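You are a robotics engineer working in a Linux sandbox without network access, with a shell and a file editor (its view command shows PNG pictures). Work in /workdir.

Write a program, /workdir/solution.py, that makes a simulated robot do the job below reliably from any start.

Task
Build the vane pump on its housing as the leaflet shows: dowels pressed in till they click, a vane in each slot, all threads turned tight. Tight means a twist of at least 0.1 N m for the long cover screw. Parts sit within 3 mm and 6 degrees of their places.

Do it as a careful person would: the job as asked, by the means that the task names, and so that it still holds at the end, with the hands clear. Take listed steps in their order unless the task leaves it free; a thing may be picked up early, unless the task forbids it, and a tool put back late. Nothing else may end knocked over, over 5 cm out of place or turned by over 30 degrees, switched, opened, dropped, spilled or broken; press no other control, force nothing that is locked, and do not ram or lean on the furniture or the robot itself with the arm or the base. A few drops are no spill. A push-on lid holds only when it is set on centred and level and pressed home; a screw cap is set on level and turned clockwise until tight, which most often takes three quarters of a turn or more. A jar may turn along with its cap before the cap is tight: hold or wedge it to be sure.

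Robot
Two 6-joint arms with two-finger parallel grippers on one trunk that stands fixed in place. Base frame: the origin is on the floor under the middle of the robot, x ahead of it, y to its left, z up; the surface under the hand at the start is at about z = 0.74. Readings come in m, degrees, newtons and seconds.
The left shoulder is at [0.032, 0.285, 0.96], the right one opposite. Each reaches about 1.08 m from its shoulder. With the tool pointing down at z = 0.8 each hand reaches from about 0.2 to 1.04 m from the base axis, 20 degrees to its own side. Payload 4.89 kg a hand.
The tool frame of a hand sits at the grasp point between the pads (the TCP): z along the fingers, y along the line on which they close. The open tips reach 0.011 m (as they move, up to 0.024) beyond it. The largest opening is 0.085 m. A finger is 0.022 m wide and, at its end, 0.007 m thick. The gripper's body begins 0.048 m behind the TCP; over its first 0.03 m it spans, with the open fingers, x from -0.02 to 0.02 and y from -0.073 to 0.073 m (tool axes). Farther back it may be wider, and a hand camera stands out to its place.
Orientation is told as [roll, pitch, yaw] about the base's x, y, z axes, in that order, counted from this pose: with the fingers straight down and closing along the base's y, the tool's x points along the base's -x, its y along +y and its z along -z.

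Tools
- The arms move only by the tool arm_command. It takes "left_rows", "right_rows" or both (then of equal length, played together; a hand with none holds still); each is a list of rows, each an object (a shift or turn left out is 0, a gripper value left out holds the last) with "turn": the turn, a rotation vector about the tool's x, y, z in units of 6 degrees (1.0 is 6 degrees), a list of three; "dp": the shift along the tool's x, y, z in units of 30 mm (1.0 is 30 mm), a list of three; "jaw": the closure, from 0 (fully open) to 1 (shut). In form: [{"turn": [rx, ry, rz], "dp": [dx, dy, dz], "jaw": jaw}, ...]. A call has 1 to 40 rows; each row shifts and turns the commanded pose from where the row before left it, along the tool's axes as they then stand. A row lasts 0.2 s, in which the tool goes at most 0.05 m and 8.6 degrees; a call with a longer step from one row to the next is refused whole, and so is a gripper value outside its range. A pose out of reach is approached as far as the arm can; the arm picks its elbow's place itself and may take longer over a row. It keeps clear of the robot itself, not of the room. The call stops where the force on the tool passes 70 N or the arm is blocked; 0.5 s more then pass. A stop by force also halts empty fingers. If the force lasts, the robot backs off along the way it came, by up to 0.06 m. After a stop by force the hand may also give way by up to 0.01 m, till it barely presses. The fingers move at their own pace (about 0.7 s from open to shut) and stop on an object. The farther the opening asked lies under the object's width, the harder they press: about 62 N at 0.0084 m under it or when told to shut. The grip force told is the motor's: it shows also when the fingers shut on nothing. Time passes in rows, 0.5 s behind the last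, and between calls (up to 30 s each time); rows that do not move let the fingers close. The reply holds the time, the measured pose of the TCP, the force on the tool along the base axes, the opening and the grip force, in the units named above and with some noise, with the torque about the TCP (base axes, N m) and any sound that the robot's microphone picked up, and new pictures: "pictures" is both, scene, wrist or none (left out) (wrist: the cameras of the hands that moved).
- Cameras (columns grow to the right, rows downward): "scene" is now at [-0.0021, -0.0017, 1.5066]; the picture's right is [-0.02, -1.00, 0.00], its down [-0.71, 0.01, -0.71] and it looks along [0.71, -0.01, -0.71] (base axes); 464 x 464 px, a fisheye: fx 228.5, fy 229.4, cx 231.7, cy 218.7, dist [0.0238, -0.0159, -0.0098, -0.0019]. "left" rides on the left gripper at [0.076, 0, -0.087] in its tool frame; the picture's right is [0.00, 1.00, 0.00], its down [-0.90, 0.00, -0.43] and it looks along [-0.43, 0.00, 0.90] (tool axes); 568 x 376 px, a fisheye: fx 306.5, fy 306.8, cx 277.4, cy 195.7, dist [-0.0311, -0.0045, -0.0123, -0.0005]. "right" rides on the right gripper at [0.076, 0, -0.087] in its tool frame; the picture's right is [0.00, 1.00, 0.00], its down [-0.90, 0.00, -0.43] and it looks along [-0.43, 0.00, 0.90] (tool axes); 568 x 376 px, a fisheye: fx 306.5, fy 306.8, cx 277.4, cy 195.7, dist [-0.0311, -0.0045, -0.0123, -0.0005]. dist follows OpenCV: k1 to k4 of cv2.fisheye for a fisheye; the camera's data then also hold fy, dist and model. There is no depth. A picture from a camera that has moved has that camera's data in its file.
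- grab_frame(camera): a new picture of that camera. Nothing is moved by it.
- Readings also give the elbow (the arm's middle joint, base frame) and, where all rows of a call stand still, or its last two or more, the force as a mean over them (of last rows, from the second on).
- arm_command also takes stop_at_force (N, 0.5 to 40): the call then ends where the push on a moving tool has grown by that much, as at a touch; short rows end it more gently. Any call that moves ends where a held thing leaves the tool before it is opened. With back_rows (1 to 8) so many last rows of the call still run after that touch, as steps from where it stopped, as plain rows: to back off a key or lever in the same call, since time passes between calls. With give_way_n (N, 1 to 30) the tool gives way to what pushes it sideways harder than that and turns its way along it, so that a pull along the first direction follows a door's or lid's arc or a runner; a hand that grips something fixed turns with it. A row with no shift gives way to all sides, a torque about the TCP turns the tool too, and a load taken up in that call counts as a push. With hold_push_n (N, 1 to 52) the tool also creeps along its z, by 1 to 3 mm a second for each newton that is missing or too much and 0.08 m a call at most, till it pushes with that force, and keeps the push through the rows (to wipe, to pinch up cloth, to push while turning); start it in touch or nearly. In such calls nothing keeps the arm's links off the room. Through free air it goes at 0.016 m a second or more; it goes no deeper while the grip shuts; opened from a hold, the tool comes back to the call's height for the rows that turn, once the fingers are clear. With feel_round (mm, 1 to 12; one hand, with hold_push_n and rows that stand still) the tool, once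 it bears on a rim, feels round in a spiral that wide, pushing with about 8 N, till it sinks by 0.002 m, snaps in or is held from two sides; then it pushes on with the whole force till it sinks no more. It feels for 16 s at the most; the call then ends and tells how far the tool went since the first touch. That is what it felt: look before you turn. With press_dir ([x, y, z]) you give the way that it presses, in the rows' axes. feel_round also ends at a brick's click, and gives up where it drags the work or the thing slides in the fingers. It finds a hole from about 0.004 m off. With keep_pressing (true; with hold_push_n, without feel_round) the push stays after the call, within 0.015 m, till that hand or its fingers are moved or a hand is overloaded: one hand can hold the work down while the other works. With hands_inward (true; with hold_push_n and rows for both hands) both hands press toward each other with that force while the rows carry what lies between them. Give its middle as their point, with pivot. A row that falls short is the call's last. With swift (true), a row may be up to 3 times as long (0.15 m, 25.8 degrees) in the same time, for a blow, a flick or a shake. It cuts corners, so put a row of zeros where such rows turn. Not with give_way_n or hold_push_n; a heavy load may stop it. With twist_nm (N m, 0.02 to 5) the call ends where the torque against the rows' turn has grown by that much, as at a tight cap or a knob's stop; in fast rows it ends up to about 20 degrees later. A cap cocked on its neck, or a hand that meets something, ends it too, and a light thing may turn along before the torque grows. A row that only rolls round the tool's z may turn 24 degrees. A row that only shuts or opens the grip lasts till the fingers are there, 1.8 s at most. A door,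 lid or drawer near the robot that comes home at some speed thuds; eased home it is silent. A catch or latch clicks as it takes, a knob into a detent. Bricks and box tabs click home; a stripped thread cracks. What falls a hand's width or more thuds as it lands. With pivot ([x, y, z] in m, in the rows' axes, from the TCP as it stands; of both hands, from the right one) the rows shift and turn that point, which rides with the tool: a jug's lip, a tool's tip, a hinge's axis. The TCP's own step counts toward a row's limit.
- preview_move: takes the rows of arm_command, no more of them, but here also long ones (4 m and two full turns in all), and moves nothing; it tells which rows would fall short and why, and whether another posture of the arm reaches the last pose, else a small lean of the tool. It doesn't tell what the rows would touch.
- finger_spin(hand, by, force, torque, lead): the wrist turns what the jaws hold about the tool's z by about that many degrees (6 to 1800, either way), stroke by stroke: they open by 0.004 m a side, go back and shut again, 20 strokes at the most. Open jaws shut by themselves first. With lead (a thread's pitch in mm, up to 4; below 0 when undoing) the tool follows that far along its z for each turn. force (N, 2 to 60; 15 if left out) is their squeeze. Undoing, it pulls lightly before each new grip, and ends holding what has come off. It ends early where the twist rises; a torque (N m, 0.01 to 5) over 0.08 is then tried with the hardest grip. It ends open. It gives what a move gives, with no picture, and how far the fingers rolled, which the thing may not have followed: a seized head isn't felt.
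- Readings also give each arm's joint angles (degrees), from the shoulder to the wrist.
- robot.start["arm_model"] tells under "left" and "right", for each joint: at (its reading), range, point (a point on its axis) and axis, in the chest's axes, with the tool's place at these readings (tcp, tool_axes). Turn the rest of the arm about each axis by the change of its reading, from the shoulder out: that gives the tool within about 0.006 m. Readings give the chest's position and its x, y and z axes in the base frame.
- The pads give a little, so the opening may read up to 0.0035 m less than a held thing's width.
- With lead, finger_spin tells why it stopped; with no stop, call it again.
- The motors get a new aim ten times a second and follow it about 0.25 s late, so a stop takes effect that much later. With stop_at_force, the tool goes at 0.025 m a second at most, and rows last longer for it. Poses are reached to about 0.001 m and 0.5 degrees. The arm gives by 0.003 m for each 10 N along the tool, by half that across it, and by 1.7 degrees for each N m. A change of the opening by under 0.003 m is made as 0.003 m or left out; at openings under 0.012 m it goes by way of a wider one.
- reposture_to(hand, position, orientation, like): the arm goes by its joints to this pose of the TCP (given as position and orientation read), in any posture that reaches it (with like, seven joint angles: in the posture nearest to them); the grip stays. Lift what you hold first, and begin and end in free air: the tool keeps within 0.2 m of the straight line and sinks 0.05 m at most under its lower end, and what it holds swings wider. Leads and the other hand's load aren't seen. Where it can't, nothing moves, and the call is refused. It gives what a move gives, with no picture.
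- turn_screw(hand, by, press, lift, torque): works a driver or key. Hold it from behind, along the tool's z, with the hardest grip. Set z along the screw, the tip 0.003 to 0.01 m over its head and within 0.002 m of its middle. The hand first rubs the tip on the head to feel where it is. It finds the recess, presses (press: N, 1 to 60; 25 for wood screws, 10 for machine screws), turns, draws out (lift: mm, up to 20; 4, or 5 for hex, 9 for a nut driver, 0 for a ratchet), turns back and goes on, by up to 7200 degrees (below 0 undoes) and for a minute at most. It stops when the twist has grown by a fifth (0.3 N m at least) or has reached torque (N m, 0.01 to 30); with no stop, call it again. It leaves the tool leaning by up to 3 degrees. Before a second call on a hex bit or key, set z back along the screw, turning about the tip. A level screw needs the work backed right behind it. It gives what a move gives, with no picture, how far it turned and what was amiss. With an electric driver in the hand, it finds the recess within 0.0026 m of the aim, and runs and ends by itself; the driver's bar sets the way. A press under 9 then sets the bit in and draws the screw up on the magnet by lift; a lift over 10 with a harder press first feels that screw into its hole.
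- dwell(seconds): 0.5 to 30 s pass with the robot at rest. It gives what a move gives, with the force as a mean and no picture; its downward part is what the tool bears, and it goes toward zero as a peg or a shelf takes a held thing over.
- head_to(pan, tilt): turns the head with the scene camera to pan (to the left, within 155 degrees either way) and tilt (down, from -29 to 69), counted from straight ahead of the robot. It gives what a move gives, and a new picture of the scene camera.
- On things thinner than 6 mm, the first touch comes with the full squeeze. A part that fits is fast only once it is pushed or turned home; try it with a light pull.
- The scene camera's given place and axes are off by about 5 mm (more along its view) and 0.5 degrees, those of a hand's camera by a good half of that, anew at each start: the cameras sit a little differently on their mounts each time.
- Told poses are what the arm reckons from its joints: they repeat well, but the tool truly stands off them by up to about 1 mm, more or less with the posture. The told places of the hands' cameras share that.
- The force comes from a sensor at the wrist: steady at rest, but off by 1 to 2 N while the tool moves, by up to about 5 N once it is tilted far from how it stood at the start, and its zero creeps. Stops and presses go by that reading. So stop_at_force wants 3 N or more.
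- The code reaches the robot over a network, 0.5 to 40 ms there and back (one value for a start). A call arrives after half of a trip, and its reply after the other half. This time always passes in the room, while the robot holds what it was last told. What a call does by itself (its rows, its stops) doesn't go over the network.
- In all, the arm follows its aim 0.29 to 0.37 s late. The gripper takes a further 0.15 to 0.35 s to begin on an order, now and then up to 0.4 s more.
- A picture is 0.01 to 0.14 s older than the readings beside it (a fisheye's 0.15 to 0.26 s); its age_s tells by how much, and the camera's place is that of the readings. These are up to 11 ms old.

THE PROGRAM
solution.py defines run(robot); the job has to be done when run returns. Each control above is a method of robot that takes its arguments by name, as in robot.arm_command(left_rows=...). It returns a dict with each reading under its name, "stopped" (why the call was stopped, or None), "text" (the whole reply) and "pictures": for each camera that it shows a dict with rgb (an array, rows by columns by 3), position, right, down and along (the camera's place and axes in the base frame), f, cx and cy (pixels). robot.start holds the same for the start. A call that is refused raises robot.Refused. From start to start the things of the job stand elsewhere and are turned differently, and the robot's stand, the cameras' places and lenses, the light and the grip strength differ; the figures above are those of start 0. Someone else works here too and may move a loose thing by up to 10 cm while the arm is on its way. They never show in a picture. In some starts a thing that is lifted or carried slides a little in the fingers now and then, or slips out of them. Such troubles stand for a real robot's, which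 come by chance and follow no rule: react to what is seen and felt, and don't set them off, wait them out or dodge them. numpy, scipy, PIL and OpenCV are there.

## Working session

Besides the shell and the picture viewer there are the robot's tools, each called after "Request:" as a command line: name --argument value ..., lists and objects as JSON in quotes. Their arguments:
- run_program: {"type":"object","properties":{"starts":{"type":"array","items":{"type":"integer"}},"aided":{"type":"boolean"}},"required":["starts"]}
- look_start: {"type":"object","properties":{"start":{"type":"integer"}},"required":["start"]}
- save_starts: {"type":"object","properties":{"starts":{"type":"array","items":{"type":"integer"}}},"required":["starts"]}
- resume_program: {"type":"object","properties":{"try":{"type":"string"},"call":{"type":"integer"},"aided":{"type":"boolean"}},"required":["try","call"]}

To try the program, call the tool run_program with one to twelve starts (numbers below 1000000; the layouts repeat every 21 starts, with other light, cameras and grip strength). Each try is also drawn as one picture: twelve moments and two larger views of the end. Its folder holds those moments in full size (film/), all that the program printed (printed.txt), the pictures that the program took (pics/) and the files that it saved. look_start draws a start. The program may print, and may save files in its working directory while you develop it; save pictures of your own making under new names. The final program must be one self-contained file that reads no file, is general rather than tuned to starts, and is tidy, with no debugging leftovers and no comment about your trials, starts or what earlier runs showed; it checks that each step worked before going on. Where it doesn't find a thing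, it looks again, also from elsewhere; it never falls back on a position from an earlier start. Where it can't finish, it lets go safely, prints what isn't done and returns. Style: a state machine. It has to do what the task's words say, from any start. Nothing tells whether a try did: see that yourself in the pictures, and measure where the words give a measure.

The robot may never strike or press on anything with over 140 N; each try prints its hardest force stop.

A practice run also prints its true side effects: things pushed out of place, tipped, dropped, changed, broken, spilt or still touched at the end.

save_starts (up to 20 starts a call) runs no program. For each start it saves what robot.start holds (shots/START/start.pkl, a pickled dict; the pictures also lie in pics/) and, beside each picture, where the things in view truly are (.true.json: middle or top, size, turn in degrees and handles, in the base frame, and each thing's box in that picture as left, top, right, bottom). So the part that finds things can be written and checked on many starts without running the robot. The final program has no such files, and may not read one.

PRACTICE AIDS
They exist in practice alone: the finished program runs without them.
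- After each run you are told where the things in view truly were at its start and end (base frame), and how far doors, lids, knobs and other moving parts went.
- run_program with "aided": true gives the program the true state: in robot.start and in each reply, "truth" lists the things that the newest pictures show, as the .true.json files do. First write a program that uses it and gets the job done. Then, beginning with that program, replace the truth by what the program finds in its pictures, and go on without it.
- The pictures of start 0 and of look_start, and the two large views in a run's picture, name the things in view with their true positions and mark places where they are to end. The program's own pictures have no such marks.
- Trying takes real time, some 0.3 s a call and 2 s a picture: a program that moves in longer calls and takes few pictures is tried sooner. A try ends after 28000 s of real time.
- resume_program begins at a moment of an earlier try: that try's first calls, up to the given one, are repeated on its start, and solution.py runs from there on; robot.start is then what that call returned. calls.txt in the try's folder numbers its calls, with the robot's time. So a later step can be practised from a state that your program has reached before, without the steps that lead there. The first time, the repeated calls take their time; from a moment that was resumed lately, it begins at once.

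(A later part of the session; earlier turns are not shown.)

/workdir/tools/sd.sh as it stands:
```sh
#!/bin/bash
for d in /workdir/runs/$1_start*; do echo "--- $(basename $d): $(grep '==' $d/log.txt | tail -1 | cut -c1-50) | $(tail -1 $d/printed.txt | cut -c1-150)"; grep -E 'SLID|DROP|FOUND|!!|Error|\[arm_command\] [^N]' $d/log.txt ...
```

Request:
run_program --starts '[50,54,58,59,60,61,62,63]'

```text
start 50: the program ran to its end; ended at 1160 s after 593 calls; force stops 0; side effects: none; picture: runs/066_start50/film.png
truly, at the start (base frame, m): vane pump housing middle [0.742, -0.147, 0.757], turned -7.0 degrees; lip seal middle [0.724, 0.215, 0.744], turned -96.0 degrees; bronze port plate middle [0.897, 0.126, 0.744], turned 113.0 degrees; cam ring middle [0.921, -0.039, 0.75], turned 58.0 degrees; slotted rotor middle [0.743, 0.15, 0.765], turned 85.0 degrees; carbon vane middle [0.84, -0.18, 0.754], turned 0.0 degrees; carbon vane middle [0.84, -0.22, 0.754], turned 0.0 degrees; carbon vane middle [0.84, -0.26, 0.754], turned 0.0 degrees; carbon vane middle [0.88, -0.18, 0.754], turned 0.0 degrees; carbon vane middle [0.88, -0.22, 0.754], turned 0.0 degrees; carbon vane middle [0.88, -0.26, 0.754], turned 0.0 degrees; vane pump cover middle [0.947, -0.184, 0.752], turned 63.0 degrees; stepped dowel middle [0.87, 0.258, 0.776], turned -90.0 degrees; stepped dowel middle [0.87, 0.224, 0.776], turned -90.0 degrees; long cover screw middle [0.87, -0.33, 0.768], turned -90.0 degrees; long cover screw middle [0.87, -0.37, 0.768], turned -90.0 degrees
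truly, at the end (base frame, m): vane pump housing middle [0.701, -0.05, 0.757], turned 88.0 degrees; bronze port plate middle [0.701, -0.05, 0.778], turned 88.0 degrees; cam ring middle [0.701, -0.05, 0.792], turned 88.0 degrees; slotted rotor middle [0.701, -0.05, 0.788], turned 89.0 degrees; carbon vane middle [0.689, -0.057, 0.792], turned 29.0 degrees; carbon vane middle [0.689, -0.042, 0.792], turned -31.0 degrees; carbon vane middle [0.701, -0.064, 0.792], turned 89.0 degrees; vane pump cover middle [0.701, -0.05, 0.814], turned 87.0 degrees; stepped dowel middle [0.718, -0.016, 0.787], turned 113.0 degrees; stepped dowel middle [0.684, -0.083, 0.787], turned -107.0 degrees; long cover screw middle [0.704, -0.087, 0.792], turned -82.0 degrees; long cover screw middle [0.698, -0.012, 0.792], turned -34.0 degrees; electric cross screwdriver middle [0.853, -0.472, 0.899], turned 0.0 degrees; way bar (green end pushed in: it drives in; red: o middle [0.852, -0.476, 0.848], slid to 0.005 (shut -0.005, open 0.005); electric cross screwdriver shaft middle [0.851, -0.47, 0.795], turned to -4478.7 degrees (shut 0.0, open 360.0)
truly, parts that move: electric cross screwdriver shaft turns from 0 (shut) to 360 (open) degrees: 0 at the start, -4478.7 to 0 on the way, -4478.7 at the end; way bar (green end pushed in: it drives in; red: o slides from -5 (shut) to 5 (open) mm: 5 at the start, 5 to 5 on the way, 5 at the end
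set_seal: the lip seal has left the fingers
set_dowel: the dowel has left the fingers
set_plate: the port plate is not where it was
The pump is built.

start 54: the program ran to its end; ended at 1248 s after 608 calls; force stops 0; side effects: none; picture: runs/066_start54/film.png
truly, at the start (base frame, m): vane pump housing middle [0.771, 0.02, 0.757], turned -24.0 degrees; lip seal middle [0.998, -0.031, 0.744], turned 114.0 degrees; bronze port plate middle [0.757, 0.256, 0.744], turned 121.0 degrees; cam ring middle [0.929, 0.123, 0.75], turned -101.0 degrees; slotted rotor middle [1.007, 0.026, 0.765], turned 88.0 degrees; carbon vane middle [0.89, -0.08, 0.754], turned 0.0 degrees; carbon vane middle [0.89, -0.12, 0.754], turned 0.0 degrees; carbon vane middle [0.89, -0.16, 0.754], turned 0.0 degrees; carbon vane middle [0.93, -0.12, 0.754], turned 0.0 degrees; carbon vane middle [0.93, -0.16, 0.754], turned 0.0 degrees; vane pump cover middle [0.761, -0.145, 0.752], turned 46.0 degrees; stepped dowel middle [0.92, 0.358, 0.776], turned -90.0 degrees; stepped dowel middle [0.92, 0.324, 0.776], turned -90.0 degrees; long cover screw middle [0.92, -0.23, 0.768], turned -90.0 degrees; long cover screw middle [0.92, -0.27, 0.768], turned -90.0 degrees; electric cross screwdriver middle [0.9, -0.371, 0.899], turned 0.0 degrees
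truly, at the end (base frame, m): vane pump housing middle [0.721, -0.01, 0.757], turned -91.0 degrees; bronze port plate middle [0.721, -0.01, 0.778], turned 89.0 degrees; cam ring middle [0.721, -0.01, 0.792], turned 89.0 degrees; slotted rotor middle [0.722, -0.01, 0.788], turned 89.0 degrees; carbon vane middle [0.709, -0.017, 0.792], turned 29.0 degrees; carbon vane middle [0.709, -0.003, 0.792], turned -31.0 degrees; carbon vane middle [0.887, -0.161, 0.757], turned 0.0 degrees; carbon vane middle [0.93, -0.08, 0.754], turned 0.0 degrees; carbon vane middle [0.93, -0.12, 0.754], turned 0.0 degrees; carbon vane middle [0.93, -0.16, 0.754], turned 0.0 degrees; vane pump cover middle [0.761, -0.145, 0.752], turned 46.0 degrees; stepped dowel middle [0.704, -0.044, 0.787], turned -122.0 degrees; stepped dowel middle [0.738, 0.024, 0.787], turned -40.0 degrees; long cover screw middle [0.92, -0.23, 0.768], turned -90.0 degrees; long cover screw middle [0.92, -0.27, 0.768], turned -90.0 degrees; electric cross screwdriver middle [0.9, -0.371, 0.899], turned 0.0 degrees
truly, parts that move: way bar (green end pushed in: it drives in; red: o slides from -5 (shut) to 5 (open) mm: 5 at the start, 5 to 5 on the way, 5 at the end; electric cross screwdriver shaft turns from 0 (shut) to 360 (open) degrees: 0 at the start, 0 to 0 on the way, 0 at the end
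set_dowel: the dowel has left the fingers
set_vane: the vane has left the fingers
find_stray: the vane is not found
find_stray: the vane is not found
find_stray: the vane is not found
find_stray: the vane is not found
find_stray: the vane is not found
set_vane: the vane is not between the fingers
Not done: 4 x vane not built in; 1 x cover not built in; 2 x screw not built in

start 58: the program ran to its end; ended at 1098 s after 576 calls; force stops 0; side effects: none; picture: runs/066_start58/film.png
truly, at the start (base frame, m): vane pump housing middle [0.754, 0.236, 0.757], turned -174.0 degrees; lip seal middle [0.855, -0.048, 0.744], turned -122.0 degrees; bronze port plate middle [0.756, -0.101, 0.744], turned -178.0 degrees; cam ring middle [0.903, 0.059, 0.75], turned 90.0 degrees; slotted rotor middle [1.016, 0.204, 0.765], turned -18.0 degrees; carbon vane middle [0.84, -0.18, 0.754], turned 0.0 degrees; carbon vane middle [0.84, -0.22, 0.754], turned 0.0 degrees; carbon vane middle [0.84, -0.26, 0.754], turned 0.0 degrees; carbon vane middle [0.88, -0.18, 0.754], turned 0.0 degrees; carbon vane middle [0.88, -0.22, 0.754], turned 0.0 degrees; carbon vane middle [0.88, -0.26, 0.754], turned 0.0 degrees; vane pump cover middle [0.763, -0.324, 0.752], turned -152.0 degrees; stepped dowel middle [0.87, 0.258, 0.776], turned -90.0 degrees; stepped dowel middle [0.87, 0.224, 0.776], turned -90.0 degrees; long cover screw middle [0.87, -0.33, 0.768], turned -90.0 degrees; long cover screw middle [0.87, -0.37, 0.768], turned -90.0 degrees
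truly, at the end (base frame, m): vane pump housing middle [0.69, 0.04, 0.757], turned 89.0 degrees; bronze port plate middle [0.69, 0.041, 0.778], turned -91.0 degrees; cam ring middle [0.69, 0.04, 0.792], turned 88.0 degrees; slotted rotor middle [0.69, 0.04, 0.788], turned -31.0 degrees; carbon vane middle [0.676, 0.033, 0.792], turned 30.0 degrees; carbon vane middle [0.677, 0.048, 0.792], turned -31.0 degrees; carbon vane middle [0.69, 0.026, 0.792], turned 90.0 degrees; carbon vane middle [0.69, 0.056, 0.792], turned -91.0 degrees; carbon vane middle [0.702, 0.033, 0.792], turned 149.0 degrees; carbon vane middle [0.703, 0.047, 0.792], turned 29.0 degrees; vane pump cover middle [0.69, 0.04, 0.814], turned -92.0 degrees; stepped dowel middle [0.707, 0.074, 0.787], turned -89.0 degrees; stepped dowel middle [0.673, 0.007, 0.787], turned -105.0 degrees; long cover screw middle [0.693, 0.003, 0.792], turned -79.0 degrees; long cover screw middle [0.687, 0.077, 0.792], turned -35.0 degrees; electric cross screwdriver middle [0.851, -0.473, 0.899], turned 1.0 degrees
truly, parts that move: way bar (green end pushed in: it drives in; red: o slides from -5 (shut) to 5 (open) mm: 5 at the start, 5 to 5 on the way, 5 at the end; electric cross screwdriver shaft turns from 0 (shut) to 360 (open) degrees: 0 at the start, 0 to 0 on the way, 0 at the end
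set_plate: the port plate is not where it was
set_vane: the vane has left the fingers
set_vane: the vane has left the fingers
set_vane: the vane has left the fingers
The pump is built.

start 59: the program ran to its end; ended at 1055 s after 530 calls; force stops 0; side effects: none; picture: runs/066_start59/film.png
truly, at the start (base frame, m): vane pump housing middle [0.736, -0.081, 0.757], turned -99.0 degrees; lip seal middle [0.892, 0.009, 0.744], turned 95.0 degrees; bronze port plate middle [0.918, 0.142, 0.744], turned -111.0 degrees; cam ring middle [0.705, 0.281, 0.75], turned -128.0 degrees; slotted rotor middle [0.849, 0.101, 0.765], turned 129.0 degrees; carbon vane middle [0.84, -0.08, 0.754], turned 0.0 degrees; carbon vane middle [0.84, -0.12, 0.754], turned 0.0 degrees; carbon vane middle [0.84, -0.16, 0.754], turned 0.0 degrees; carbon vane middle [0.88, -0.12, 0.754], turned 0.0 degrees; carbon vane middle [0.88, -0.16, 0.754], turned 0.0 degrees; vane pump cover middle [0.742, 0.172, 0.752], turned 7.0 degrees; stepped dowel middle [0.87, 0.358, 0.776], turned -90.0 degrees; stepped dowel middle [0.87, 0.324, 0.776], turned -90.0 degrees; long cover screw middle [0.87, -0.23, 0.768], turned -90.0 degrees; long cover screw middle [0.87, -0.27, 0.768], turned -90.0 degrees; electric cross screwdriver middle [0.85, -0.371, 0.899], turned 0.0 degrees
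truly, at the end (base frame, m): vane pump housing middle [0.69, -0.047, 0.757], turned -92.0 degrees; bronze port plate middle [0.691, -0.047, 0.778], turned 89.0 degrees; cam ring middle [0.691, -0.047, 0.792], turned 89.0 degrees; vane pump cover middle [0.691, -0.046, 0.814], turned -92.0 degrees; stepped dowel middle [0.674, -0.08, 0.787], turned -137.0 degrees; stepped dowel middle [0.707, -0.013, 0.787], turned -122.0 degrees; long cover screw middle [0.687, -0.01, 0.792], turned -96.0 degrees; long cover screw middle [0.693, -0.084, 0.792], turned -54.0 degrees; electric cross screwdriver middle [0.849, -0.372, 0.899], turned 0.0 degrees; way bar (green end pushed in: it drives in; red: o middle [0.85, -0.376, 0.848], slid to 0.005 (shut -0.005, open 0.005)
truly, parts that move: way bar (green end pushed in: it drives in; red: o slides from -5 (shut) to 5 (open) mm: 5 at the start, 5 to 5 on the way, 5 at the end; electric cross screwdriver shaft turns from 0 (shut) to 360 (open) degrees: 0 at the start, -4395.3 to 0 on the way, -4395.3 at the end
set_rotor: the rotor has left the fingers
set_vane: the vane has left the fingers
set_cover: the cover has left the fingers
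The pump is built.

start 60: the program ran to its end; ended at 1356 s after 691 calls; force stops 0; side effects: none; picture: runs/066_start60/film.png
truly, at the start (base frame, m): vane pump housing middle [0.862, 0.065, 0.757], turned 42.0 degrees; lip seal middle [0.694, -0.126, 0.744], turned -16.0 degrees; bronze port plate middle [0.756, 0.305, 0.744], turned 132.0 degrees; cam ring middle [0.95, 0.273, 0.75], turned -78.0 degrees; slotted rotor middle [1.042, 0.445, 0.765], turned 53.0 degrees; carbon vane middle [0.84, -0.08, 0.754], turned 0.0 degrees; carbon vane middle [0.84, -0.12, 0.754], turned 0.0 degrees; carbon vane middle [0.84, -0.16, 0.754], turned 0.0 degrees; carbon vane middle [0.88, -0.08, 0.754], turned 0.0 degrees; carbon vane middle [0.88, -0.12, 0.754], turned 0.0 degrees; carbon vane middle [0.88, -0.16, 0.754], turned 0.0 degrees; vane pump cover middle [0.694, 0.121, 0.752], turned -106.0 degrees; stepped dowel middle [0.87, 0.358, 0.776], turned -90.0 degrees; stepped dowel middle [0.87, 0.324, 0.776], turned -90.0 degrees; long cover screw middle [0.87, -0.23, 0.768], turned -90.0 degrees; long cover screw middle [0.87, -0.27, 0.768], turned -90.0 degrees
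truly, at the end (base frame, m): vane pump housing middle [0.721, -0.03, 0.757], turned 0.0 degrees; bronze port plate middle [0.721, -0.03, 0.778], turned 180.0 degrees; cam ring middle [0.721, -0.03, 0.792], turned 0.0 degrees; slotted rotor middle [0.721, -0.03, 0.788], turned -57.0 degrees; carbon vane middle [0.714, -0.044, 0.792], turned 62.0 degrees; carbon vane middle [0.713, -0.018, 0.792], turned -57.0 degrees; carbon vane middle [0.729, -0.043, 0.792], turned 123.0 degrees; carbon vane middle [0.735, -0.03, 0.792], turned -178.0 degrees; vane pump cover middle [0.721, -0.03, 0.814], turned 179.0 degrees; stepped dowel middle [0.687, -0.014, 0.787], turned -121.0 degrees; stepped dowel middle [0.755, -0.046, 0.788], turned -121.0 degrees; long cover screw middle [0.684, -0.034, 0.792], turned -31.0 degrees; electric cross screwdriver middle [0.849, -0.369, 0.899], turned 0.0 degrees; way bar (green end pushed in: it drives in; red: o middle [0.849, -0.374, 0.849], slid to 0.005 (shut -0.005, open 0.005)
truly, parts that move: electric cross screwdriver shaft turns from 0 (shut) to 360 (open) degrees: 0 at the start, -4486.2 to 0 on the way, -4486.2 at the end; way bar (green end pushed in: it drives in; red: o slides from -5 (shut) to 5 (open) mm: 5 at the start, 5 to 5 on the way, 5 at the end
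set_rotor: the rotor does not go in
set_rotor: the rotor has left the fingers
set_vane: the vane has left the fingers
set_vane: the vane has left the fingers
The pump is built.

start 61: the program ran to its end; ended at 876 s after 467 calls; force stops 0; side effects: none; picture: runs/066_start61/film.png
truly, at the start (base frame, m): vane pump housing middle [0.72, -0.4, 0.757], turned 32.0 degrees; lip seal middle [0.873, 0.021, 0.744], turned 100.0 degrees; bronze port plate middle [0.733, 0.085, 0.744], turned 9.0 degrees; cam ring middle [0.925, -0.091, 0.75], turned -162.0 degrees; slotted rotor middle [0.721, 0.27, 0.765], turned 4.0 degrees; carbon vane middle [0.84, -0.23, 0.754], turned 0.0 degrees; carbon vane middle [0.84, -0.27, 0.754], turned 0.0 degrees; carbon vane middle [0.84, -0.31, 0.754], turned 0.0 degrees; carbon vane middle [0.88, -0.23, 0.754], turned 0.0 degrees; carbon vane middle [0.88, -0.27, 0.754], turned 0.0 degrees; carbon vane middle [0.88, -0.31, 0.754], turned 0.0 degrees; vane pump cover middle [0.752, -0.045, 0.752], turned -18.0 degrees; stepped dowel middle [0.87, 0.208, 0.776], turned -90.0 degrees; stepped dowel middle [0.87, 0.174, 0.776], turned -90.0 degrees; long cover screw middle [0.87, -0.38, 0.768], turned -90.0 degrees; long cover screw middle [0.87, -0.42, 0.768], turned -90.0 degrees
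truly, at the end (base frame, m): vane pump housing middle [0.67, -0.141, 0.757], turned 89.0 degrees; bronze port plate middle [0.67, -0.141, 0.778], turned 89.0 degrees; cam ring middle [0.67, -0.141, 0.792], turned -91.0 degrees; vane pump cover middle [0.671, -0.141, 0.814], turned -91.0 degrees; stepped dowel middle [0.654, -0.175, 0.787], turned -120.0 degrees; stepped dowel middle [0.687, -0.108, 0.787], turned -106.0 degrees; long cover screw middle [0.667, -0.104, 0.792], turned -83.0 degrees; long cover screw middle [0.674, -0.178, 0.792], turned -54.0 degrees; electric cross screwdriver middle [0.85, -0.522, 0.899], turned 0.0 degrees; way bar (green end pushed in: it drives in; red: o middle [0.85, -0.526, 0.848], slid to 0.005 (shut -0.005, open 0.005)
truly, parts that move: way bar (green end pushed in: it drives in; red: o slides from -5 (shut) to 5 (open) mm: 5 at the start, 5 to 5 on the way, 5 at the end; electric cross screwdriver shaft turns from 0 (shut) to 360 (open) degrees: 0 at the start, -4484.7 to 0 on the way, -4484.7 at the end
The pump is built.

start 62: the program ran to its end; ended at 943 s after 476 calls; force stops 0; side effects: none; picture: runs/066_start62/film.png
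truly, at the start (base frame, m): vane pump housing middle [0.929, 0.07, 0.757], turned 4.0 degrees; lip seal middle [0.748, 0.187, 0.744], turned 177.0 degrees; bronze port plate middle [0.78, 0.059, 0.744], turned -132.0 degrees; cam ring middle [0.787, -0.112, 0.75], turned 170.0 degrees; slotted rotor middle [0.804, 0.278, 0.761], turned 86.0 degrees; carbon vane middle [0.84, -0.23, 0.754], turned 0.0 degrees; carbon vane middle [0.84, -0.27, 0.754], turned 0.0 degrees; carbon vane middle [0.84, -0.31, 0.754], turned 0.0 degrees; carbon vane middle [0.88, -0.23, 0.754], turned 0.0 degrees; carbon vane middle [0.88, -0.27, 0.754], turned 0.0 degrees; carbon vane middle [0.88, -0.31, 0.754], turned 0.0 degrees; vane pump cover middle [0.724, -0.318, 0.752], turned 39.0 degrees; stepped dowel middle [0.87, 0.208, 0.776], turned -90.0 degrees; stepped dowel middle [0.87, 0.174, 0.776], turned -90.0 degrees; long cover screw middle [0.87, -0.38, 0.768], turned -90.0 degrees; long cover screw middle [0.87, -0.42, 0.768], turned -90.0 degrees
truly, at the end (base frame, m): vane pump housing middle [0.671, -0.051, 0.757], turned -91.0 degrees; bronze port plate middle [0.671, -0.05, 0.778], turned -91.0 degrees; cam ring middle [0.671, -0.05, 0.792], turned -92.0 degrees; slotted rotor middle [0.671, -0.051, 0.788], turned 89.0 degrees; carbon vane middle [0.659, -0.058, 0.792], turned 29.0 degrees; carbon vane middle [0.659, -0.043, 0.792], turned -31.0 degrees; carbon vane middle [0.671, -0.065, 0.792], turned 89.0 degrees; carbon vane middle [0.684, -0.058, 0.792], turned 148.0 degrees; carbon vane middle [0.685, -0.043, 0.792], turned 29.0 degrees; vane pump cover middle [0.671, -0.051, 0.814], turned 88.0 degrees; stepped dowel middle [0.688, -0.017, 0.787], turned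 -106.0 degrees; stepped dowel middle [0.654, -0.084, 0.787], turned -106.0 degrees; long cover screw middle [0.674, -0.088, 0.792], turned -100.0 degrees; long cover screw middle [0.668, -0.013, 0.792], turned -39.0 degrees; electric cross screwdriver middle [0.849, -0.523, 0.899], turned 1.0 degrees; way bar (green end pushed in: it drives in; red: o middle [0.849, -0.527, 0.848], slid to 0.005 (shut -0.005, open 0.005)
truly, parts that move: electric cross screwdriver shaft turns from 0 (shut) to 360 (open) degrees: 0 at the start, -4395.2 to 0 on the way, -4395.2 at the end; way bar (green end pushed in: it drives in; red: o slides from -5 (shut) to 5 (open) mm: 5 at the start, 5 to 5 on the way, 5 at the end
The pump is built.

start 63: the program ran to its end; ended at 864 s after 470 calls; force stops 0; side effects: none; picture: runs/066_start63/film.png
truly, at the start (base frame, m): vane pump housing middle [0.76, -0.256, 0.757], turned -158.0 degrees; lip seal middle [0.979, 0.449, 0.744], turned 163.0 degrees; bronze port plate middle [0.737, 0.361, 0.744], turned -107.0 degrees; cam ring middle [0.747, -0.01, 0.75], turned -33.0 degrees; slotted rotor middle [0.715, 0.138, 0.765], turned 98.0 degrees; carbon vane middle [0.84, -0.08, 0.754], turned 0.0 degrees; carbon vane middle [0.84, -0.12, 0.754], turned 0.0 degrees; carbon vane middle [0.84, -0.16, 0.754], turned 0.0 degrees; carbon vane middle [0.88, -0.08, 0.754], turned 0.0 degrees; carbon vane middle [0.88, -0.12, 0.754], turned 0.0 degrees; carbon vane middle [0.88, -0.16, 0.754], turned 0.0 degrees; vane pump cover middle [0.838, 0.147, 0.752], turned -127.0 degrees; stepped dowel middle [0.87, 0.358, 0.776], turned -90.0 degrees; stepped dowel middle [0.87, 0.324, 0.776], turned -90.0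 degrees; long cover screw middle [0.87, -0.23, 0.768], turned -90.0 degrees; long cover screw middle [0.87, -0.27, 0.768], turned -90.0 degrees
truly, at the end (base frame, m): vane pump housing middle [0.681, -0.12, 0.757], turned -92.0 degrees; bronze port plate middle [0.681, -0.12, 0.778], turned 88.0 degrees; cam ring middle [0.681, -0.12, 0.792], turned -92.0 degrees; vane pump cover middle [0.681, -0.12, 0.814], turned 88.0 degrees; stepped dowel middle [0.664, -0.154, 0.787], turned -137.0 degrees; stepped dowel middle [0.698, -0.087, 0.787], turned -122.0 degrees; long cover screw middle [0.678, -0.083, 0.792], turned -99.0 degrees; long cover screw middle [0.684, -0.157, 0.792], turned -69.0 degrees; electric cross screwdriver middle [0.85, -0.372, 0.899], turned 1.0 degrees; way bar (green end pushed in: it drives in; red: o middle [0.85, -0.376, 0.848], slid to 0.005 (shut -0.005, open 0.005)
truly, parts that move: way bar (green end pushed in: it drives in; red: o slides from -5 (shut) to 5 (open) mm: 5 at the start, 5 to 5 on the way, 5 at the end; electric cross screwdriver shaft turns from 0 (shut) to 360 (open) degrees: 0 at the start, -4409.9 to 0 on the way, -4409.9 at the end
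The pump is built.
```

```bash
cd /workdir; N=30 W=170 tools/sd.sh 066; L=$(grep -n "vane has left" runs/066_start54/log.txt | head -1 | cut -d: -f1); sed -n "$((L-8)),\$p" runs/066_start54/log.txt | cut -c1-220 | head -90
```

```text
--- 066_start50:  593 #360 == done  t=1160 cpu=81 | The pump is built.
  85 [arm_command] stopped in row 6 (left hand): the held thing left the tool; the commanded pose is now the measured one heard: thud
  97 FOUND lip seal 180.0 [680.8 284.8 743.9] yaw -0 truth []
 118 FOUND lip seal 90.0 [700.6 299.2 751.8] yaw 90 truth []
 139 FOUND lip seal 0.0 [700.2 300.  743.9] yaw 0 truth []
 150 ?? SLID lip seal 1.8
 210 [arm_command] stopped in row 7 (left hand): the held thing left the tool; the commanded pose is now the measured one 
 222 FOUND dowel 90.0 [787.9  55.4 744. ] yaw -101 truth []
 266 !! set_plate: the port plate is not where it was
 571 ?? SLID driver 3.2
--- 066_start54:  607 #454 == done  t=1245 cpu=233 | Not done: 4 x vane not built in; 1 x cover not built in; 2 x screw not built in
 140 [arm_command] stopped in row 7 (left hand): the held thing left the tool; the commanded pose is now the measured one 
 152 FOUND dowel 90.0 [834.9 133.2 744. ] yaw -103 truth []
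 345 [arm_command] stopped in row 5 (right hand): the held thing left the tool; the commanded pose is now the measured one 
 377 !! find_stray: the vane is not found
 429 !! find_stray: the vane is not found
 461 !! find_stray: the vane is not found
 513 !! find_stray: the vane is not found
 546 !! find_stray: the vane is not found
 597 FOUND vane 0.0 [709.3 -17.7 812. ] yaw 30 truth []
 607 !! set_vane: the vane is not between the fingers
--- 066_start58:  576 #371 == done  t=1098 cpu=77 | The pump is built.
 193 !! set_plate: the port plate is not where it was
 351 [arm_command] stopped in row 6 (right hand): the held thing left the tool; the commanded pose is now the measured one 
 363 FOUND vane 90.0 [ 879.1 -198.   753.4] yaw 127 truth []
 407 [arm_command] stopped in row 5 (right hand): the held thing left the tool; the commanded pose is now the measured one 
 419 FOUND vane 0.0 [ 878.9 -220.   754. ] yaw 180 host vane rack truth []
 427 [arm_command] stopped in row 5 (right hand): the held thing left the tool; the commanded pose is now the measured one 
 439 FOUND vane 0.0 [ 878.9 -219.5  753.9] yaw -179 host vane rack truth []
 489 ?? SLID cover 3.0
--- 066_start59:  530 #385 == done  t=1055 cpu=86 | The pump is built.
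 196 ?? SLID cam ring 7.4
 219 [arm_command] stopped in row 4 (left hand): the held thing left the tool; the commanded pose is now the measured one 
 233 FOUND rotor 90.0 [794.7  12.3 760.6] yaw -136 truth []
 348 [arm_command] stopped in row 5 (right hand): the held thing left the tool; the commanded pose is now the measured one 
 360 FOUND vane 90.0 [874.4 -95.2 753.5] yaw 12 truth []
 421 [arm_command] stopped in row 7 (left hand): the held thing left the tool; the commanded pose is now the measured one 
 433 FOUND cover 0.0 [723.6 124.5 752. ] yaw 110 truth []
--- 066_start60:  691 #450 == done  t=1356 cpu=121 | The pump is built.
 297 !! set_rotor: the rotor does not go in
 336 [arm_command] stopped in row 4 (left hand): the held thing left the tool; the commanded pose is now the measured one 
 349 FOUND rotor 141.4 [803.3  -9.3 763.3] yaw -171 truth []
 371 FOUND rotor 90.0 [860.6  59.4 760.8] yaw 90 truth []
 474 [arm_command] stopped in row 5 (right hand): the held thing left the tool; the commanded pose is now the measured one 
 486 FOUND vane 0.0 [879.2 -80.6 754. ] yaw -179 host vane rack truth []
 494 [arm_command] stopped in row 6 (right hand): the held thing left the tool; the commanded pose is now the measured one 
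 506 FOUND vane 0.0 [880.  -80.6 753.9] yaw 180 host vane rack truth []
--- 066_start61:  467 #290 == done  t=876 cpu=39 | The pump is built.
 188 ?? SLID port plate 0.9
--- 066_start62:  476 #292 == done  t=943 cpu=150 | The pump is built.
 104 FOUND rotor 90.0 [803.5 278.4 760.6] yaw 176 truth []
 211 ?? SLID port plate 1.0
 391 ?? SLID cover 0.8
--- 066_start63:  470 #283 == done  t=864 cpu=39 | The pump is built.
 337 #186    slot -0.03999999910593033 -0.029999999329447746 79 seen 1.0
 337 #186 == set_vane  t=626 cpu=41
 337 #186    plan right take (887.0 -160.0 781.5 y0.2 l0.0) put (721.4 -27.9 829.5 y89.4 l0.0)
 339 #187    locate vane rack (910.0 -120.1 740.2 y90.3 l0.0) moved [-0.12 -0.1   0.12] sup 1.00 seen 0.79
 341 #188    locate vane (889.5 -160.3 744.0 y-178.5 l0.0) moved [0.71 0.12 1.15] sup 0.98 seen 0.54
 342 #188    settle 0 miss 0.27 [ 0.31 -0.09 -0.09 -0.2  -0.1   0.28]
 344 #188    gripped vane opening 4.7 49.3 N off [ 0.31  0.   -0.19 -0.   -0.1   0.  ] F [0.1 0.6 0.4]
 345 #188       [arm_command] stopped in row 5 (right hand): the held thing left the tool; the commanded pose is now the measured one 
 345 #188 !! set_vane: the vane has left the fingers
 345 #188 == recover  t=636 cpu=42
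 345 #188 == find_stray  t=636 cpu=42
 351 #212       lies 3: 90 (731 3 802 y125) 0.59; 90 (731 4 802 y126) 0.59; 0 (890 -161 744 y-180) 0.55 truth []
 358 #216       lies 4: 90 (722 5 802 y82) 0.34; 90 (722 5 802 y82) 0.33; 0 (735 -2 802 y31) 0.29 truth []
 365 #219       lies 5: 0 (890 -161 744 y-179) 0.31; 90 (884 -172 751 y0) 0.23; 90 (888 -161 751 y1) 0.22 truth []
 371 #224       lies 6: 90 (721 -64 773 y77) 0.27; 0 (721 -71 773 y6) 0.26; 0 (717 -66 773 y6) 0.23 truth []
 377 #228       lies 7: 90 (722 -27 802 y95) 0.35; 90 (722 -27 802 y95) 0.34; 90 (711 -24 802 y117) 0.27 truth []
 377 #228 !! find_stray: the vane is not found
 377 #228 == recover  t=711 cpu=56
 377 #228 == find_stray  t=711 cpu=56
 404 #228    pump: 0.61 of [0.61 0.18 0.11]
 404 #229    cover: 0.96 of [0.96 0.19 0.17]
 404 #230    dowel rack: 1.10 of [1.1  0.32 0.31]
 404 #231    vane rack: 0.99 of [0.99 0.39 0.34]
 404 #232    screw rack: 0.88 of [0.88 0.31 0.24]
 404 #233    driver votes 7.6 at 914 -372 [0.42]
 404 #233    pump (721.5 -10.3 740.0 y88.5 l0.0)
 404 #233    cover (761.6 -145.8 740.0 y46.1 l0.0)
 404 #233    dowel rack (919.0 369.4 740.0 y90.0 l0.0)
 404 #233    vane rack (910.0 -120.6 740.0 y90.3 l0.0)
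 404 #233    screw rack (920.8 -250.2 740.0 y90.0 l0.0)
 404 #233    driver's stand (899.8 -369.7 740.0 y0.0 l0.0)
 404 #264       lies 8: 90 (729 6 802 y127) 0.55; 90 (889 -168 751 y92) 0.51; 90 (728 -27 802 y55) 0.49 truth []
 410 #268       lies 9: 90 (721 5 802 y80) 0.34; 90 (721 5 802 y80) 0.34; 0 (734 -3 802 y29) 0.32 truth []
 417 #271       lies 10: 90 (884 -163 751 y0) 0.29; 90 (884 -172 751 y0) 0.25; 90 (876 -167 751 y97) 0.20 truth []
 423 #275       lies 11: 0 (730 -16 802 y150) 0.37; 90 (722 -26 802 y94) 0.33; 90 (721 -26 802 y101) 0.32 truth []
 429 #281       lies 12: 0 (708 -2 802 y149) 0.38; 0 (708 -2 802 y149) 0.37; 0 (707 -7 802 y150) 0.35 truth []
 429 #281 !! find_stray: the vane is not found
 429 #281 == recover  t=831 cpu=107
 429 #281 == find_stray  t=831 cpu=107
 435 #307       lies 13: 90 (732 4 802 y121) 0.52; 90 (732 4 802 y121) 0.49; 90 (847 -380 810 y98) 0.48 truth []
 442 #311       lies 14: 90 (722 5 802 y81) 0.35; 0 (734 -3 802 y29) 0.31; 90 (721 5 802 y82) 0.30 truth []
 449 #313       lies 15: 90 (853 -395 810 y87) 0.17; 90 (850 -366 810 y89) 0.11; 90 (850 -371 810 y90) 0.11 truth []
 455 #316       lies 16: 0 (721 -73 773 y2) 0.36; 90 (701 -66 747 y173) 0.29; 90 (725 -71 773 y-1) 0.27 truth []
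 461 #319       lies 17: 0 (890 -161 744 y-180) 0.31; 90 (884 -172 751 y0) 0.19; 0 (890 -161 751 y0) 0.16 truth []
 461 #319 !! find_stray: the vane is not found
 461 #319 == recover  t=912 cpu=120
 461 #319 == find_stray  t=912 cpu=120
 488 #319    pump: 0.63 of [0.63 0.19 0.1 ]
 488 #320    cover: 0.96 of [0.96 0.19 0.18]
 488 #321    dowel rack: 1.10 of [1.1  0.32 0.3 ]
 488 #322    vane rack: 1.00 of [1.   0.39 0.34]
 488 #323    screw rack: 0.88 of [0.88 0.3  0.24]
 488 #324    driver votes 6.8 at 914 -372 [0.43]
 488 #324    pump (721.3 -10.4 740.0 y88.5 l0.0)
 488 #324    cover (761.9 -145.2 740.0 y46.3 l0.0)
 488 #324    dowel rack (919.4 369.2 740.0 y89.9 l0.0)
 488 #324    vane rack (909.9 -120.3 740.0 y90.0 l0.0)
 488 #324    screw rack (920.9 -250.0 740.0 y89.8 l0.0)
 488 #324    driver's stand (899.8 -369.7 740.0 y0.0 l0.0)
 488 #353       lies 18: 0 (888 -161 744 y-180) 0.55; 90 (888 -167 751 y94) 0.53; 90 (884 -172 751 y-0) 0.47 truth []
 494 #356       lies 19: 0 (890 -161 744 y-179) 0.28; 0 (885 -161 751 y1) 0.22; 90 (884 -172 751 y-1) 0.18 truth []
 500 #360       lies 20: 0 (709 -18 802 y28) 0.40; 90 (721 -26 802 y94) 0.32; 0 (722 -25 802 y89) 0.32 truth []
 506 #362       lies 21: 90 (916 -280 772 y-0) 0.43; 90 (923 -280 772 y-0) 0.30; 0 (913 -284 772 y-0) 0.26 truth []
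 513 #366       lies 22: 90 (721 5 802 y81) 0.37; 90 (721 5 802 y81) 0.37; 0 (736 -2 802 y29) 0.36 truth []
 513 #366 !! find_stray: the vane is not found
 513 #366 == recover  t=1030 cpu=169
 513 #366 == find_stray  t=1030 cpu=169
 520 #389       lies 23: 90 (714 -75 773 y104) 0.54; 90 (732 4 802 y122) 0.51; 90 (721 -67 773 y140) 0.51 truth []
 526 #392       lies 24: 90 (719 -63 773 y94) 0.35; 90 (701 -66 747 y175) 0.27; 0 (720 -73 773 y1) 0.25 truth []
 533 #396       lies 25: 90 (722 5 802 y82) 0.33; 90 (722 5 802 y82) 0.31; 0 (735 -2 802 y31) 0.31 truth []
 540 #399       lies 26: 0 (890 -161 744 y-180) 0.30; 90 (884 -172 751 y0) 0.26; 90 (884 -163 751 y178) 0.24 truth []
 546 #403       lies 27: 90 (721 -26 802 y91) 0.39; 90 (721 -26 802 y91) 0.39; 0 (721 -25 802 y92) 0.39 truth []
 546 #403 !! find_stray: the vane is not found
 546 #403 == recover  t=1111 cpu=183
 546 #403 == find_stray  t=1111 cpu=183
 573 #403    pump: 0.63 of [0.63 0.19 0.13]
 573 #404    cover: 0.95 of [0.95 0.2  0.18]
 573 #405    dowel rack: 1.12 of [1.12 0.35 0.32]
 573 #406    vane rack: 0.99 of [0.99 0.4  0.31]
 573 #407    screw rack: 0.96 of [0.96 0.27 0.23]
 573 #408    driver votes 9.8 at 910 -368 [0.41]
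 573 #408    pump (721.3 -9.7 740.0 y88.7 l0.0)
 573 #408    cover (761.7 -145.6 740.0 y46.0 l0.0)
 573 #408    dowel rack (919.3 369.6 740.0 y89.9 l0.0)
 573 #408    vane rack (910.1 -120.4 740.0 y90.0 l0.0)
 573 #408    screw rack (920.9 -250.2 740.0 y89.8 l0.0)
 573 #408    driver's stand (900.3 -370.2 740.0 y0.0 l0.0)
 573 #435       lies 28: 90 (729 -25 802 y-2) 0.54; 90 (729 -25 802 y-1) 0.53; 90 (888 -167 751 y91) 0.51 truth []
 579 #439       lies 29: 90 (722 -27 802 y99) 0.30; 90 (721 -27 802 y93) 0.30; 0 (735 -19 802 y149) 0.27 truth []
 585 #442       lies 30: 90 (884 -163 751 y-0) 0.25; 90 (884 -172 751 y-0) 0.20; 90 (889 -161 751 y1) 0.18 truth []
```

```bash
cd /workdir && cat src/f_finding.py; sed -n 185,215p src/b_shapes.py; grep -n "^VANE" -A3 src/b_shapes.py | head -30
```

```text
# ------------------------------------------------------------------------------------------------ finding things

def hues(colours):
    """The shares of red and of blue, counted from grey."""
    return colours[..., ::2] / (colours.sum(-1, keepdims=True) + 1) - 1 / 3


def top_colour(views):
    """The colour of the bench top, which fills most of the middle of the work area."""
    grid = plan_grid((680.0, 1000.0), (-400.0, 400.0), TABLE, 5.0)
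    shown = np.vstack([image[seen] for image, seen in (view.plan(grid) for view in views)])
    return np.median(shown if len(shown) > 500 else views[0].rgb.reshape(-1, 3), 0)


def is_top(colours, top, tolerance=0.7):
    alike = np.linalg.norm(hues(colours) - hues(top), axis=-1) < tolerance * size(hues(top)) + 0.01
    return alike & (colours.sum(-1) > 0.5 * top.sum())


def stands_alone(views, shape, m, top):
    """Near 1 if the bench top shows all round the shape's footprint and nowhere under it."""
    foot = shape.solids[0]
    (a, b), turns = foot.half[:2], np.linspace(0, 2 * np.pi, 40, endpoint=False)
    rim = np.stack([np.cos(turns), np.sin(turns)], 1)
    rim /= ((rim ** 6).sum(1) ** (1 / 6))[:, None]
    shares = []
    for half, z in (((0.75 * a, 0.75 * b), foot.frame[2, 3] + foot.half[2]), ((a + 16, b + 16), 0.0)):
        points = carry(m, np.c_[rim * half, np.full(len(rim), z)])
        seen = np.array([view.sees(points, [box.at(m) for box in shape.solids] if z == 0 else ()) for view in views])
        bare = np.array([is_top(view.colours(view.pixels(points)), top) for view in views]) & seen
        shares.append((bare.any(0) if z == 0 else bare.sum(0) > seen.sum(0) / 2).sum() / max(seen.any(0).sum(), 1))
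    return (1 - 0.5 * shares[0]) * shares[1]


def find_stand(views):
    """The stand is found by the driver in it, the one thing over the bench that is far bluer than the top."""
    blue = max(2 * hues(top_colour(views))[1], 0.11)
    votes = 0.0
    for height in (160, 185, 210):
        grid = plan_grid(BENCH_X, BENCH_Y, TABLE + height, 4.0)
        for image, seen in (view.plan(grid) for view in views):
            votes = votes + seen * np.where((hues(image)[..., 1] > blue) & (image.mean(-1) > 45), 1.0, -1.0)
    votes = cv2.blur(votes, (11, 11))
    x, y, _ = grid[np.unravel_index(votes.argmax(), votes.shape)]
    stands = search(views, STAND, (x - 15, x + 15), (y - 15, y + 15), count=1) if votes.max() > 1.2 else []
    trace(f"   driver votes {votes.max():.1f} at {x:.0f} {y:.0f} {[round(s[0], 2) for s in stands]}")  # dev
    return {STAND: pose(*m[:3, 3], wrapped(yaw_of(m), 180)) for _, m in stands}


def recognise(groups, shapes, bench):
    """Gives each shape the likeliest place, no two the same, and rather the one where it is known to be. `groups` holds
    the views, a list for each camera."""
    sites, best = [], {}
    for views in groups:
        top = top_colour(views)
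        eyes = [view.frame[1, 3] for view in views]
        near = max(BENCH_Y[0], min(eyes) - 200), min(BENCH_Y[1], max(eyes) + 200)
        for row, shape in enumerate(shapes):
            for score, guess in search(views, shape, BENCH_X, near, count=5):
                score *= 0.3 + 0.7 * stands_alone(views, shape, guess, top)
                if any(apart(thing.pose, guess) < 10 and not thing.misses for thing in bench.all(shape)):
                    score *= 1.25
                site = next((i for i, other in enumerate(sites) if apart(other, guess) < 30), len(sites))
                if site == len(sites):
                    sites.append(guess)
                if score > best.get((row, site), (0.0,))[0]:
                    best[row, site] = score, guess, views
    scores = np.zeros((len(shapes), len(sites) + len(shapes)))
    for at, (score, _, _) in best.items():
        scores[at] = score
    found = {}
    for at in zip(*linear_sum_assignment(scores, maximize=True)):
        trace(f"   {shapes[at[0]].name}: {scores[at]:.2f} of {np.round(np.sort(scores[at[0]])[::-1][:3], 2)}")  # dev
        if scores[at] > 0.25:
            shape, (_, guess, views) = shapes[at[0]], best[at]
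            m = fit(views, shape, guess, play=(5, 5, 3, 0.05, 0.05, 5), reaches=(2, 1.5)).pose
            found[shape] = pose(*m[:2, 3], TABLE, yaw_of(m))
    return found


def with_socket_ahead(views, rack):
    """The dowel rack's pose, turned so that its wide, dark socket lies on the +x side."""
    def brightness(m):
        point = carry(m, [(32, 0, 23)])
        return np.mean([view.colours(view.pixels(point)) for view in views if view.sees(point)[0]] or [0])

    return min(turned_alike(DOWEL_RACK, rack), key=brightness)


def slot_is_empty(view, m):
    """Whether shade or the bronze plate shows where the grey top of a vane of that pose should be."""
    colours = view.colours(view.pixels(carry(m, [(x, 0, 20) for x in range(-4, 5)])))
    trace(f"   slot {np.round(-np.diff(hues(colours)).max(), 2)} {np.round(-np.diff(hues(colours)).min(), 2)} {colours.mean(1).min():.0f} seen {view.sees(carry(m, [(x, 0, 20) for x in range(-4, 5)])).mean():.1f}")  # dev
    return np.mean((hues(colours) @ (1, -1) > 0.18) | (colours.mean(1) < 30)) > 0.7


DOUBT_IN_RACK, DOUBT_ON_TOP, DOUBT_OF_SLABS = 0.12, 0.21, 0.28  # off the support, where other edges may pass for its own


def patches(views, xs, ys, bench):
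    """Flat boxes round the places in that area where the views do not show the bare top, the largest first."""
    cell = 1.5
    grid = plan_grid(xs, ys, TABLE + 3, cell)
    votes = np.zeros(grid.shape[:2])
    for view in views:
        image, seen = view.plan(grid)
        votes += seen * np.where(is_top(image, top_colour([view]), 0.35), -1.0, 1.0)
    covered = ((votes > 0) & (bench.top[bench.cells(grid)] > 20)).astype(np.uint8)
    covered = cv2.morphologyEx(cv2.morphologyEx(covered, cv2.MORPH_OPEN, np.ones((2, 2))), cv2.MORPH_CLOSE, np.ones((5, 5)))
    stats = cv2.connectedComponentsWithStats(covered)[2][1:]
    return [Box.spanning(xs[0] + cell * np.array([i, i + rows]), ys[0] + cell * np.array([j, j + columns]), (0.0, TABLE))
            for j, i, columns, rows, area in sorted(stats, key=lambda entry: -entry[4])[:20] if area > 10]


def lies_free(views, shape, m):
    """The share of the ground just round the shape that shows the bare top."""
    boxes, reach = [box.at(m) for box in shape.solids], (-shape.radius - 15, shape.radius + 15)
    points = carry(m, plan_grid(reach, reach, 0.0, 3.0)).reshape(-1, 3)
    points = points[np.abs(np.min([box.distance(points) for box in boxes], 0) - 9) < 4]
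    seen = np.array([view.sees(points, boxes) for view in views])
    bare = np.array([is_top(view.colours(view.pixels(points)), top_colour([view])) for view in views]) & seen
    return (bare.any(0).sum() + 1) / (seen.any(0).sum() + 1)


def shoulder_step(views, m):
    """How clearly a dowel that lies so gets thinner where its stub should begin."""
    sides = [carry(m, plan_grid(xs, (-4.5, 4.6), 4.5, 0.5)) for xs in ((-17.0, -14.4), (-11.5, -8.9))]
    steps = [np.abs(np.subtract(*(view.colours(view.pixels(side)).mean(0) for side in sides))).mean()
             for view in views if view.sees(np.vstack(sides)).all()]
    return np.mean(steps or [5.2])


def leaning_dowel(views, mouth):
    """The best match of a dowel that leans out of the hole with that mouth."""
    stub, play = pose(-11.0), (1, 1, 1, 0.05, 5, 10)
    matches = [fit(views, DOWEL_LEANING, mouth @ pose(yaw=yaw) @ inverse(stub), play, (4, 3, 2, 1.5), pivot=stub)
               for yaw in range(0, 360, 20)]
    match = max(matches, key=lambda match: match.support)
    match.support -= DOUBT_IN_RACK
    return match


SLOPES = [pose(yaw=yaw, pitch=slant) @ pose(yaw=-yaw)
          for slant, count in ((0, 1), (18, 6), (36, 11), (54, 15)) for yaw in np.arange(count) * 360 / count]


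def slanted_matches(views, shape, site, within):
    """Matches of a slab near the site, at any slant and either way up. Each picture is searched by itself."""
    sides = [(shape, pose(z=-shape.face[0, 2]))]
    if shape.underside is not None:
        sides.append((replace(shape, face=shape.underside * (1, -1, 1, 1, -1, 1), more=[]), pose(roll=180)))
    views = sorted((view for view in views if view.sees(raised(site, 20)[None, :3, 3])[0]),
                   key=lambda view: apart(view.frame, site))[:3]
    guesses, span = [], (-within, within)
    for view, slope, height, (side, turn) in itertools.product(views, SLOPES, (15, 35, 55), sides):
        plane = raised(site, height) @ slope
        guesses += [(score, view, plane @ pose(*m[:2, 3], yaw=yaw_of(m)) @ turn)
                    for score, m in search([view.within(plane)], side, span, span, -side.face[0, 2], 2.5, 1)]
    play, middle = (5, 5, 15, 8, 8, 5), pose(z=shape.face[0, 2])
    rough = [fit([view], shape, guess, play, (8, 6, 4, 3), pivot=middle)
             for _, view, guess in sorted(guesses, key=lambda guess: -guess[0])[:12]]
    return [fit(views, shape, match.pose, play, (6, 4, 3, 2, 1.5), pivot=middle) for match in rough]


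def slab_lies(views, shape, xs, ys, bench):
    """How a stray slab may rest in that area: where something unknown shows, or on the pump."""
    screened = [view.screened([box.grown(np.array([2.0, 2.0, -0.5])) for box in bench.boxes()]) for view in views]
    slabs = [thing for thing in bench.things if thing.shape in SLABS and thing.stands]
    if np.ptp(ys) < 50:
        sites, within = [pose(np.mean(xs), np.mean(ys))], 25.0
    else:
        sites, within = [patch.frame for patch in patches(screened, xs, ys, bench) if patch.half[:2].min() > 9][:3], 50.0
        sites += [thing.pose for thing in slabs if thing.shape is HOUSING]
    found = []
    for site in sites:
        for match in slanted_matches(views, shape, pose(*site[:2, 3], TABLE), within):
            middle = carry(match.pose, (0, 0, shape.face[0, 2] / 2))
            inside = any(box.distance(middle) < 1 for thing in slabs for box in thing.boxes())
            lowest = min(box.at(match.pose).lattice(1e4)[:, 2].min() for box in shape.solids)
            match.support -= DOUBT_OF_SLABS
            if match.seen > 0.3 and not inside and lowest > TABLE - 9:
                found.append((match, shape))
    return sorted(found, key=lambda entry: -entry[0].support)


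def likely_lies(views, kind, xs, ys, bench):
    """How a stray thing may rest in that area, on the bench, on another thing or back in its rack: (match, shape),
    the best first."""
    if kind in SLABS:
        return slab_lies(views, kind, xs, ys, bench)
    boxes = bench.boxes()
    views = [view.screened([box.grown(np.array([2.0, 2.0, -0.5])) for box in boxes]) for view in views]
    unshaded = [view.unshaded() for view in views]
    grounds = [patch.grown(np.array([8.0, 8.0, 0.0])) for patch in patches(views, xs, ys, bench)]
    grounds += [box for box in boxes if box.half[:2].min() > 12]
    found, middle = [], pose(np.mean(xs), np.mean(ys))
    rack, seats = bench.vacancies(kind)
    for seat in seats:
        if apart(rack.pose @ seat, middle) < np.ptp(ys) / 2:
            found.append((fit(views, kind, rack.pose @ seat, (1, 1, 0.3, 0.05, 0.05, 2), (3, 2, 1.5)), kind))
            found[-1][0].support -= DOUBT_IN_RACK
            if kind is DOWEL:
                found.append((leaning_dowel(views, raised(rack.pose @ seat, 10)), DOWEL_LEANING))
    for ground, shape in itertools.product(grounds, lies_of(kind)):
        corners = ground.lattice(1e4)
        low, high = np.maximum(corners.min(0)[:2], (xs[0], ys[0])), np.minimum(corners.max(0)[:2], (xs[1], ys[1]))
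        if (high - low).min() < 3:
            continue

        def possible(points):
            return np.all([box.distance(points + (0, 0, 1.5)) > 1 for box in boxes], 0) & (ground.distance(points) < 1)

        height = corners[:, 2].max()
        on_thing = height > TABLE + 1
        shown = views if on_thing else {DOWEL_LYING: unshaded, SCREW_LYING: views + unshaded}.get(shape, views)
        for _, guess in search(shown, shape, *zip(low, high), height, np.clip(shape.radius / 18, 0.7, 1.5), 2, possible):
            turns, reaches = range(0, 360, 180 if shape.period == 360 else 360), (4, 3, 2, 1.5)
            if kind is ROTOR and shape.tilt and np.ptp(ys) < 50:  # from above it is too round to tell which way it fell
                turns, reaches = range(0, 360, 15), (8, 6, *reaches)
            for turn in turns:
                match = fit(shown, shape, guess @ pose(yaw=turn), (3, 3, 0.3, 0.05, 0.05, 6), reaches)
                if shape is DOWEL_LYING:
                    match.pose = max(match.pose, match.pose @ pose(yaw=180), key=lambda m: shoulder_step(unshaded, m))
                if on_thing:
                    match.support -= DOUBT_ON_TOP
                elif match.support > 0.3:
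                    match.support *= min(lies_free(views, shape, match.pose) / 0.85, 1.0)
                found.append((match, shape))
    return sorted((entry for entry in found if entry[0].seen > 0.3), key=lambda entry: -entry[0].support)

ROTOR_RODS = (Rod(6.0, 0.6, 19.0, foot=True), Rod(20.8, 19.0, 38.7, True, True), Rod(6.0, 38.7, 50.4, crown=True))
SCREW_RODS = (Rod(2.7, 0.3, 45.0, foot=True), Rod(5.25, 45.0, 48.5, True, True))
DOWEL_RODS = (Rod(2.9, 0.4, 9.5, foot=True), Rod(3.8, 11.0, 42.0), Rod(2.7, 45.0, 45.5, crown=True))
SEAL_RODS = (Rod(12.0, 0.0, 8.0, True, True),)
ROTOR_TIPPED = Toppled(ROTOR, 51.0, 20.2, ROTOR_RODS)
ROTOR_ON_RIM = Toppled(ROTOR, 90.0, 20.7, ROTOR_RODS)
ROTOR_OVER = Toppled(ROTOR, 141.4, 23.3, ROTOR_RODS)
SEAL_ON_RIM = Toppled(SEAL, 90.0, 12.0, SEAL_RODS)
SEAL_OVER = Toppled(SEAL, 180.0, 4.0, SEAL_RODS, period=0.0)
DOWEL_LYING = Toppled(DOWEL, 90.0, 4.0, DOWEL_RODS)
DOWEL_LEANING = Toppled(DOWEL, 36.0, 16.0, DOWEL_RODS)  # with its stub caught in the mouth of a hole
SCREW_LYING = Toppled(SCREW, 86.8, 4.1, SCREW_RODS)
SCREW_OVER = Toppled(SCREW, 180.0, 24.5, SCREW_RODS, period=0.0)
VANE_FLAT = Toppled(VANE, 90.0, 2.5, spin=90.0, period=180.0)
VANE_ON_EDGE = Toppled(VANE, 90.0, 6.0, period=180.0)
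TOPPLED = (ROTOR_TIPPED, ROTOR_ON_RIM, ROTOR_OVER, SEAL_ON_RIM, SEAL_OVER, DOWEL_LYING, SCREW_LYING, SCREW_OVER,
           VANE_FLAT, VANE_ON_EDGE, *(Toppled(layer, 90.0, 45.8, spin=end) for layer in LAYERS for end in (0, 180)))


def as_toppled(shape, m):
    """The toppled shape and the level pose that describe a thing of that pose, whatever its slant."""
    yaw, pitch, roll = Rotation.from_matrix(m[:3, :3]).as_euler("ZYX", degrees=True)
    x, y, z = carry(m, (0, 0, shape.height / 2))
    return Toppled(shape, pitch, z - TABLE, roll=roll), pose(x, y, TABLE, yaw)


def lies_of(shape):
    """All the ways in which that kind of thing can rest, the more upright first."""
    return [shape.upright] + [other for other in TOPPLED if other.upright is shape.upright]
170:VANE = Shape("vane", outline(12, 5, 20, 0.3, 1.0), [block(12, 5, 0, 20)], more=[cuboid(12, 5, 20, 0)],
171-             cores=[block(11.6, 4.6, 0.2, 19.8)])
172-SCREW = Shape("screw", arc(0, 0, 48, 5.25, spacing=1.0), [block(11, 11, 45, 49), block(6, 6, 0, 49)], period=0.0,
173-              rods=[Rod(2.7, 0.5, 42.0, foot=True)], cores=round_core(4.5, 45, 47.5))
--
175:VANE_RACK = Shape("vane rack", outline(116, 72, 11, 4.0), [block(116, 72, 0, 11)])
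176-SCREW_RACK = Shape("screw rack", outline(73, 28.5, 32, 4.5), [block(73, 29, 0, 32)])
177-STAND = Shape("driver's stand", np.vstack([outline(105, 70, 70, 1.0), arc(0, 0, 70, 5.0)]), [block(105, 70, 0, 70)],
178-              more=[outline(105, 70, 0, 1.0, 6.0)], cores=[block(104, 69, 0.5, 69.5)])
--
199:VANE_FLAT = Toppled(VANE, 90.0, 2.5, spin=90.0, period=180.0)
200:VANE_ON_EDGE = Toppled(VANE, 90.0, 6.0, period=180.0)
201-TOPPLED = (ROTOR_TIPPED, ROTOR_ON_RIM, ROTOR_OVER, SEAL_ON_RIM, SEAL_OVER, DOWEL_LYING, SCREW_LYING, SCREW_OVER,
202-           VANE_FLAT, VANE_ON_EDGE, *(Toppled(layer, 90.0, 45.8, spin=end) for layer in LAYERS for end in (0, 180)))
203-
```

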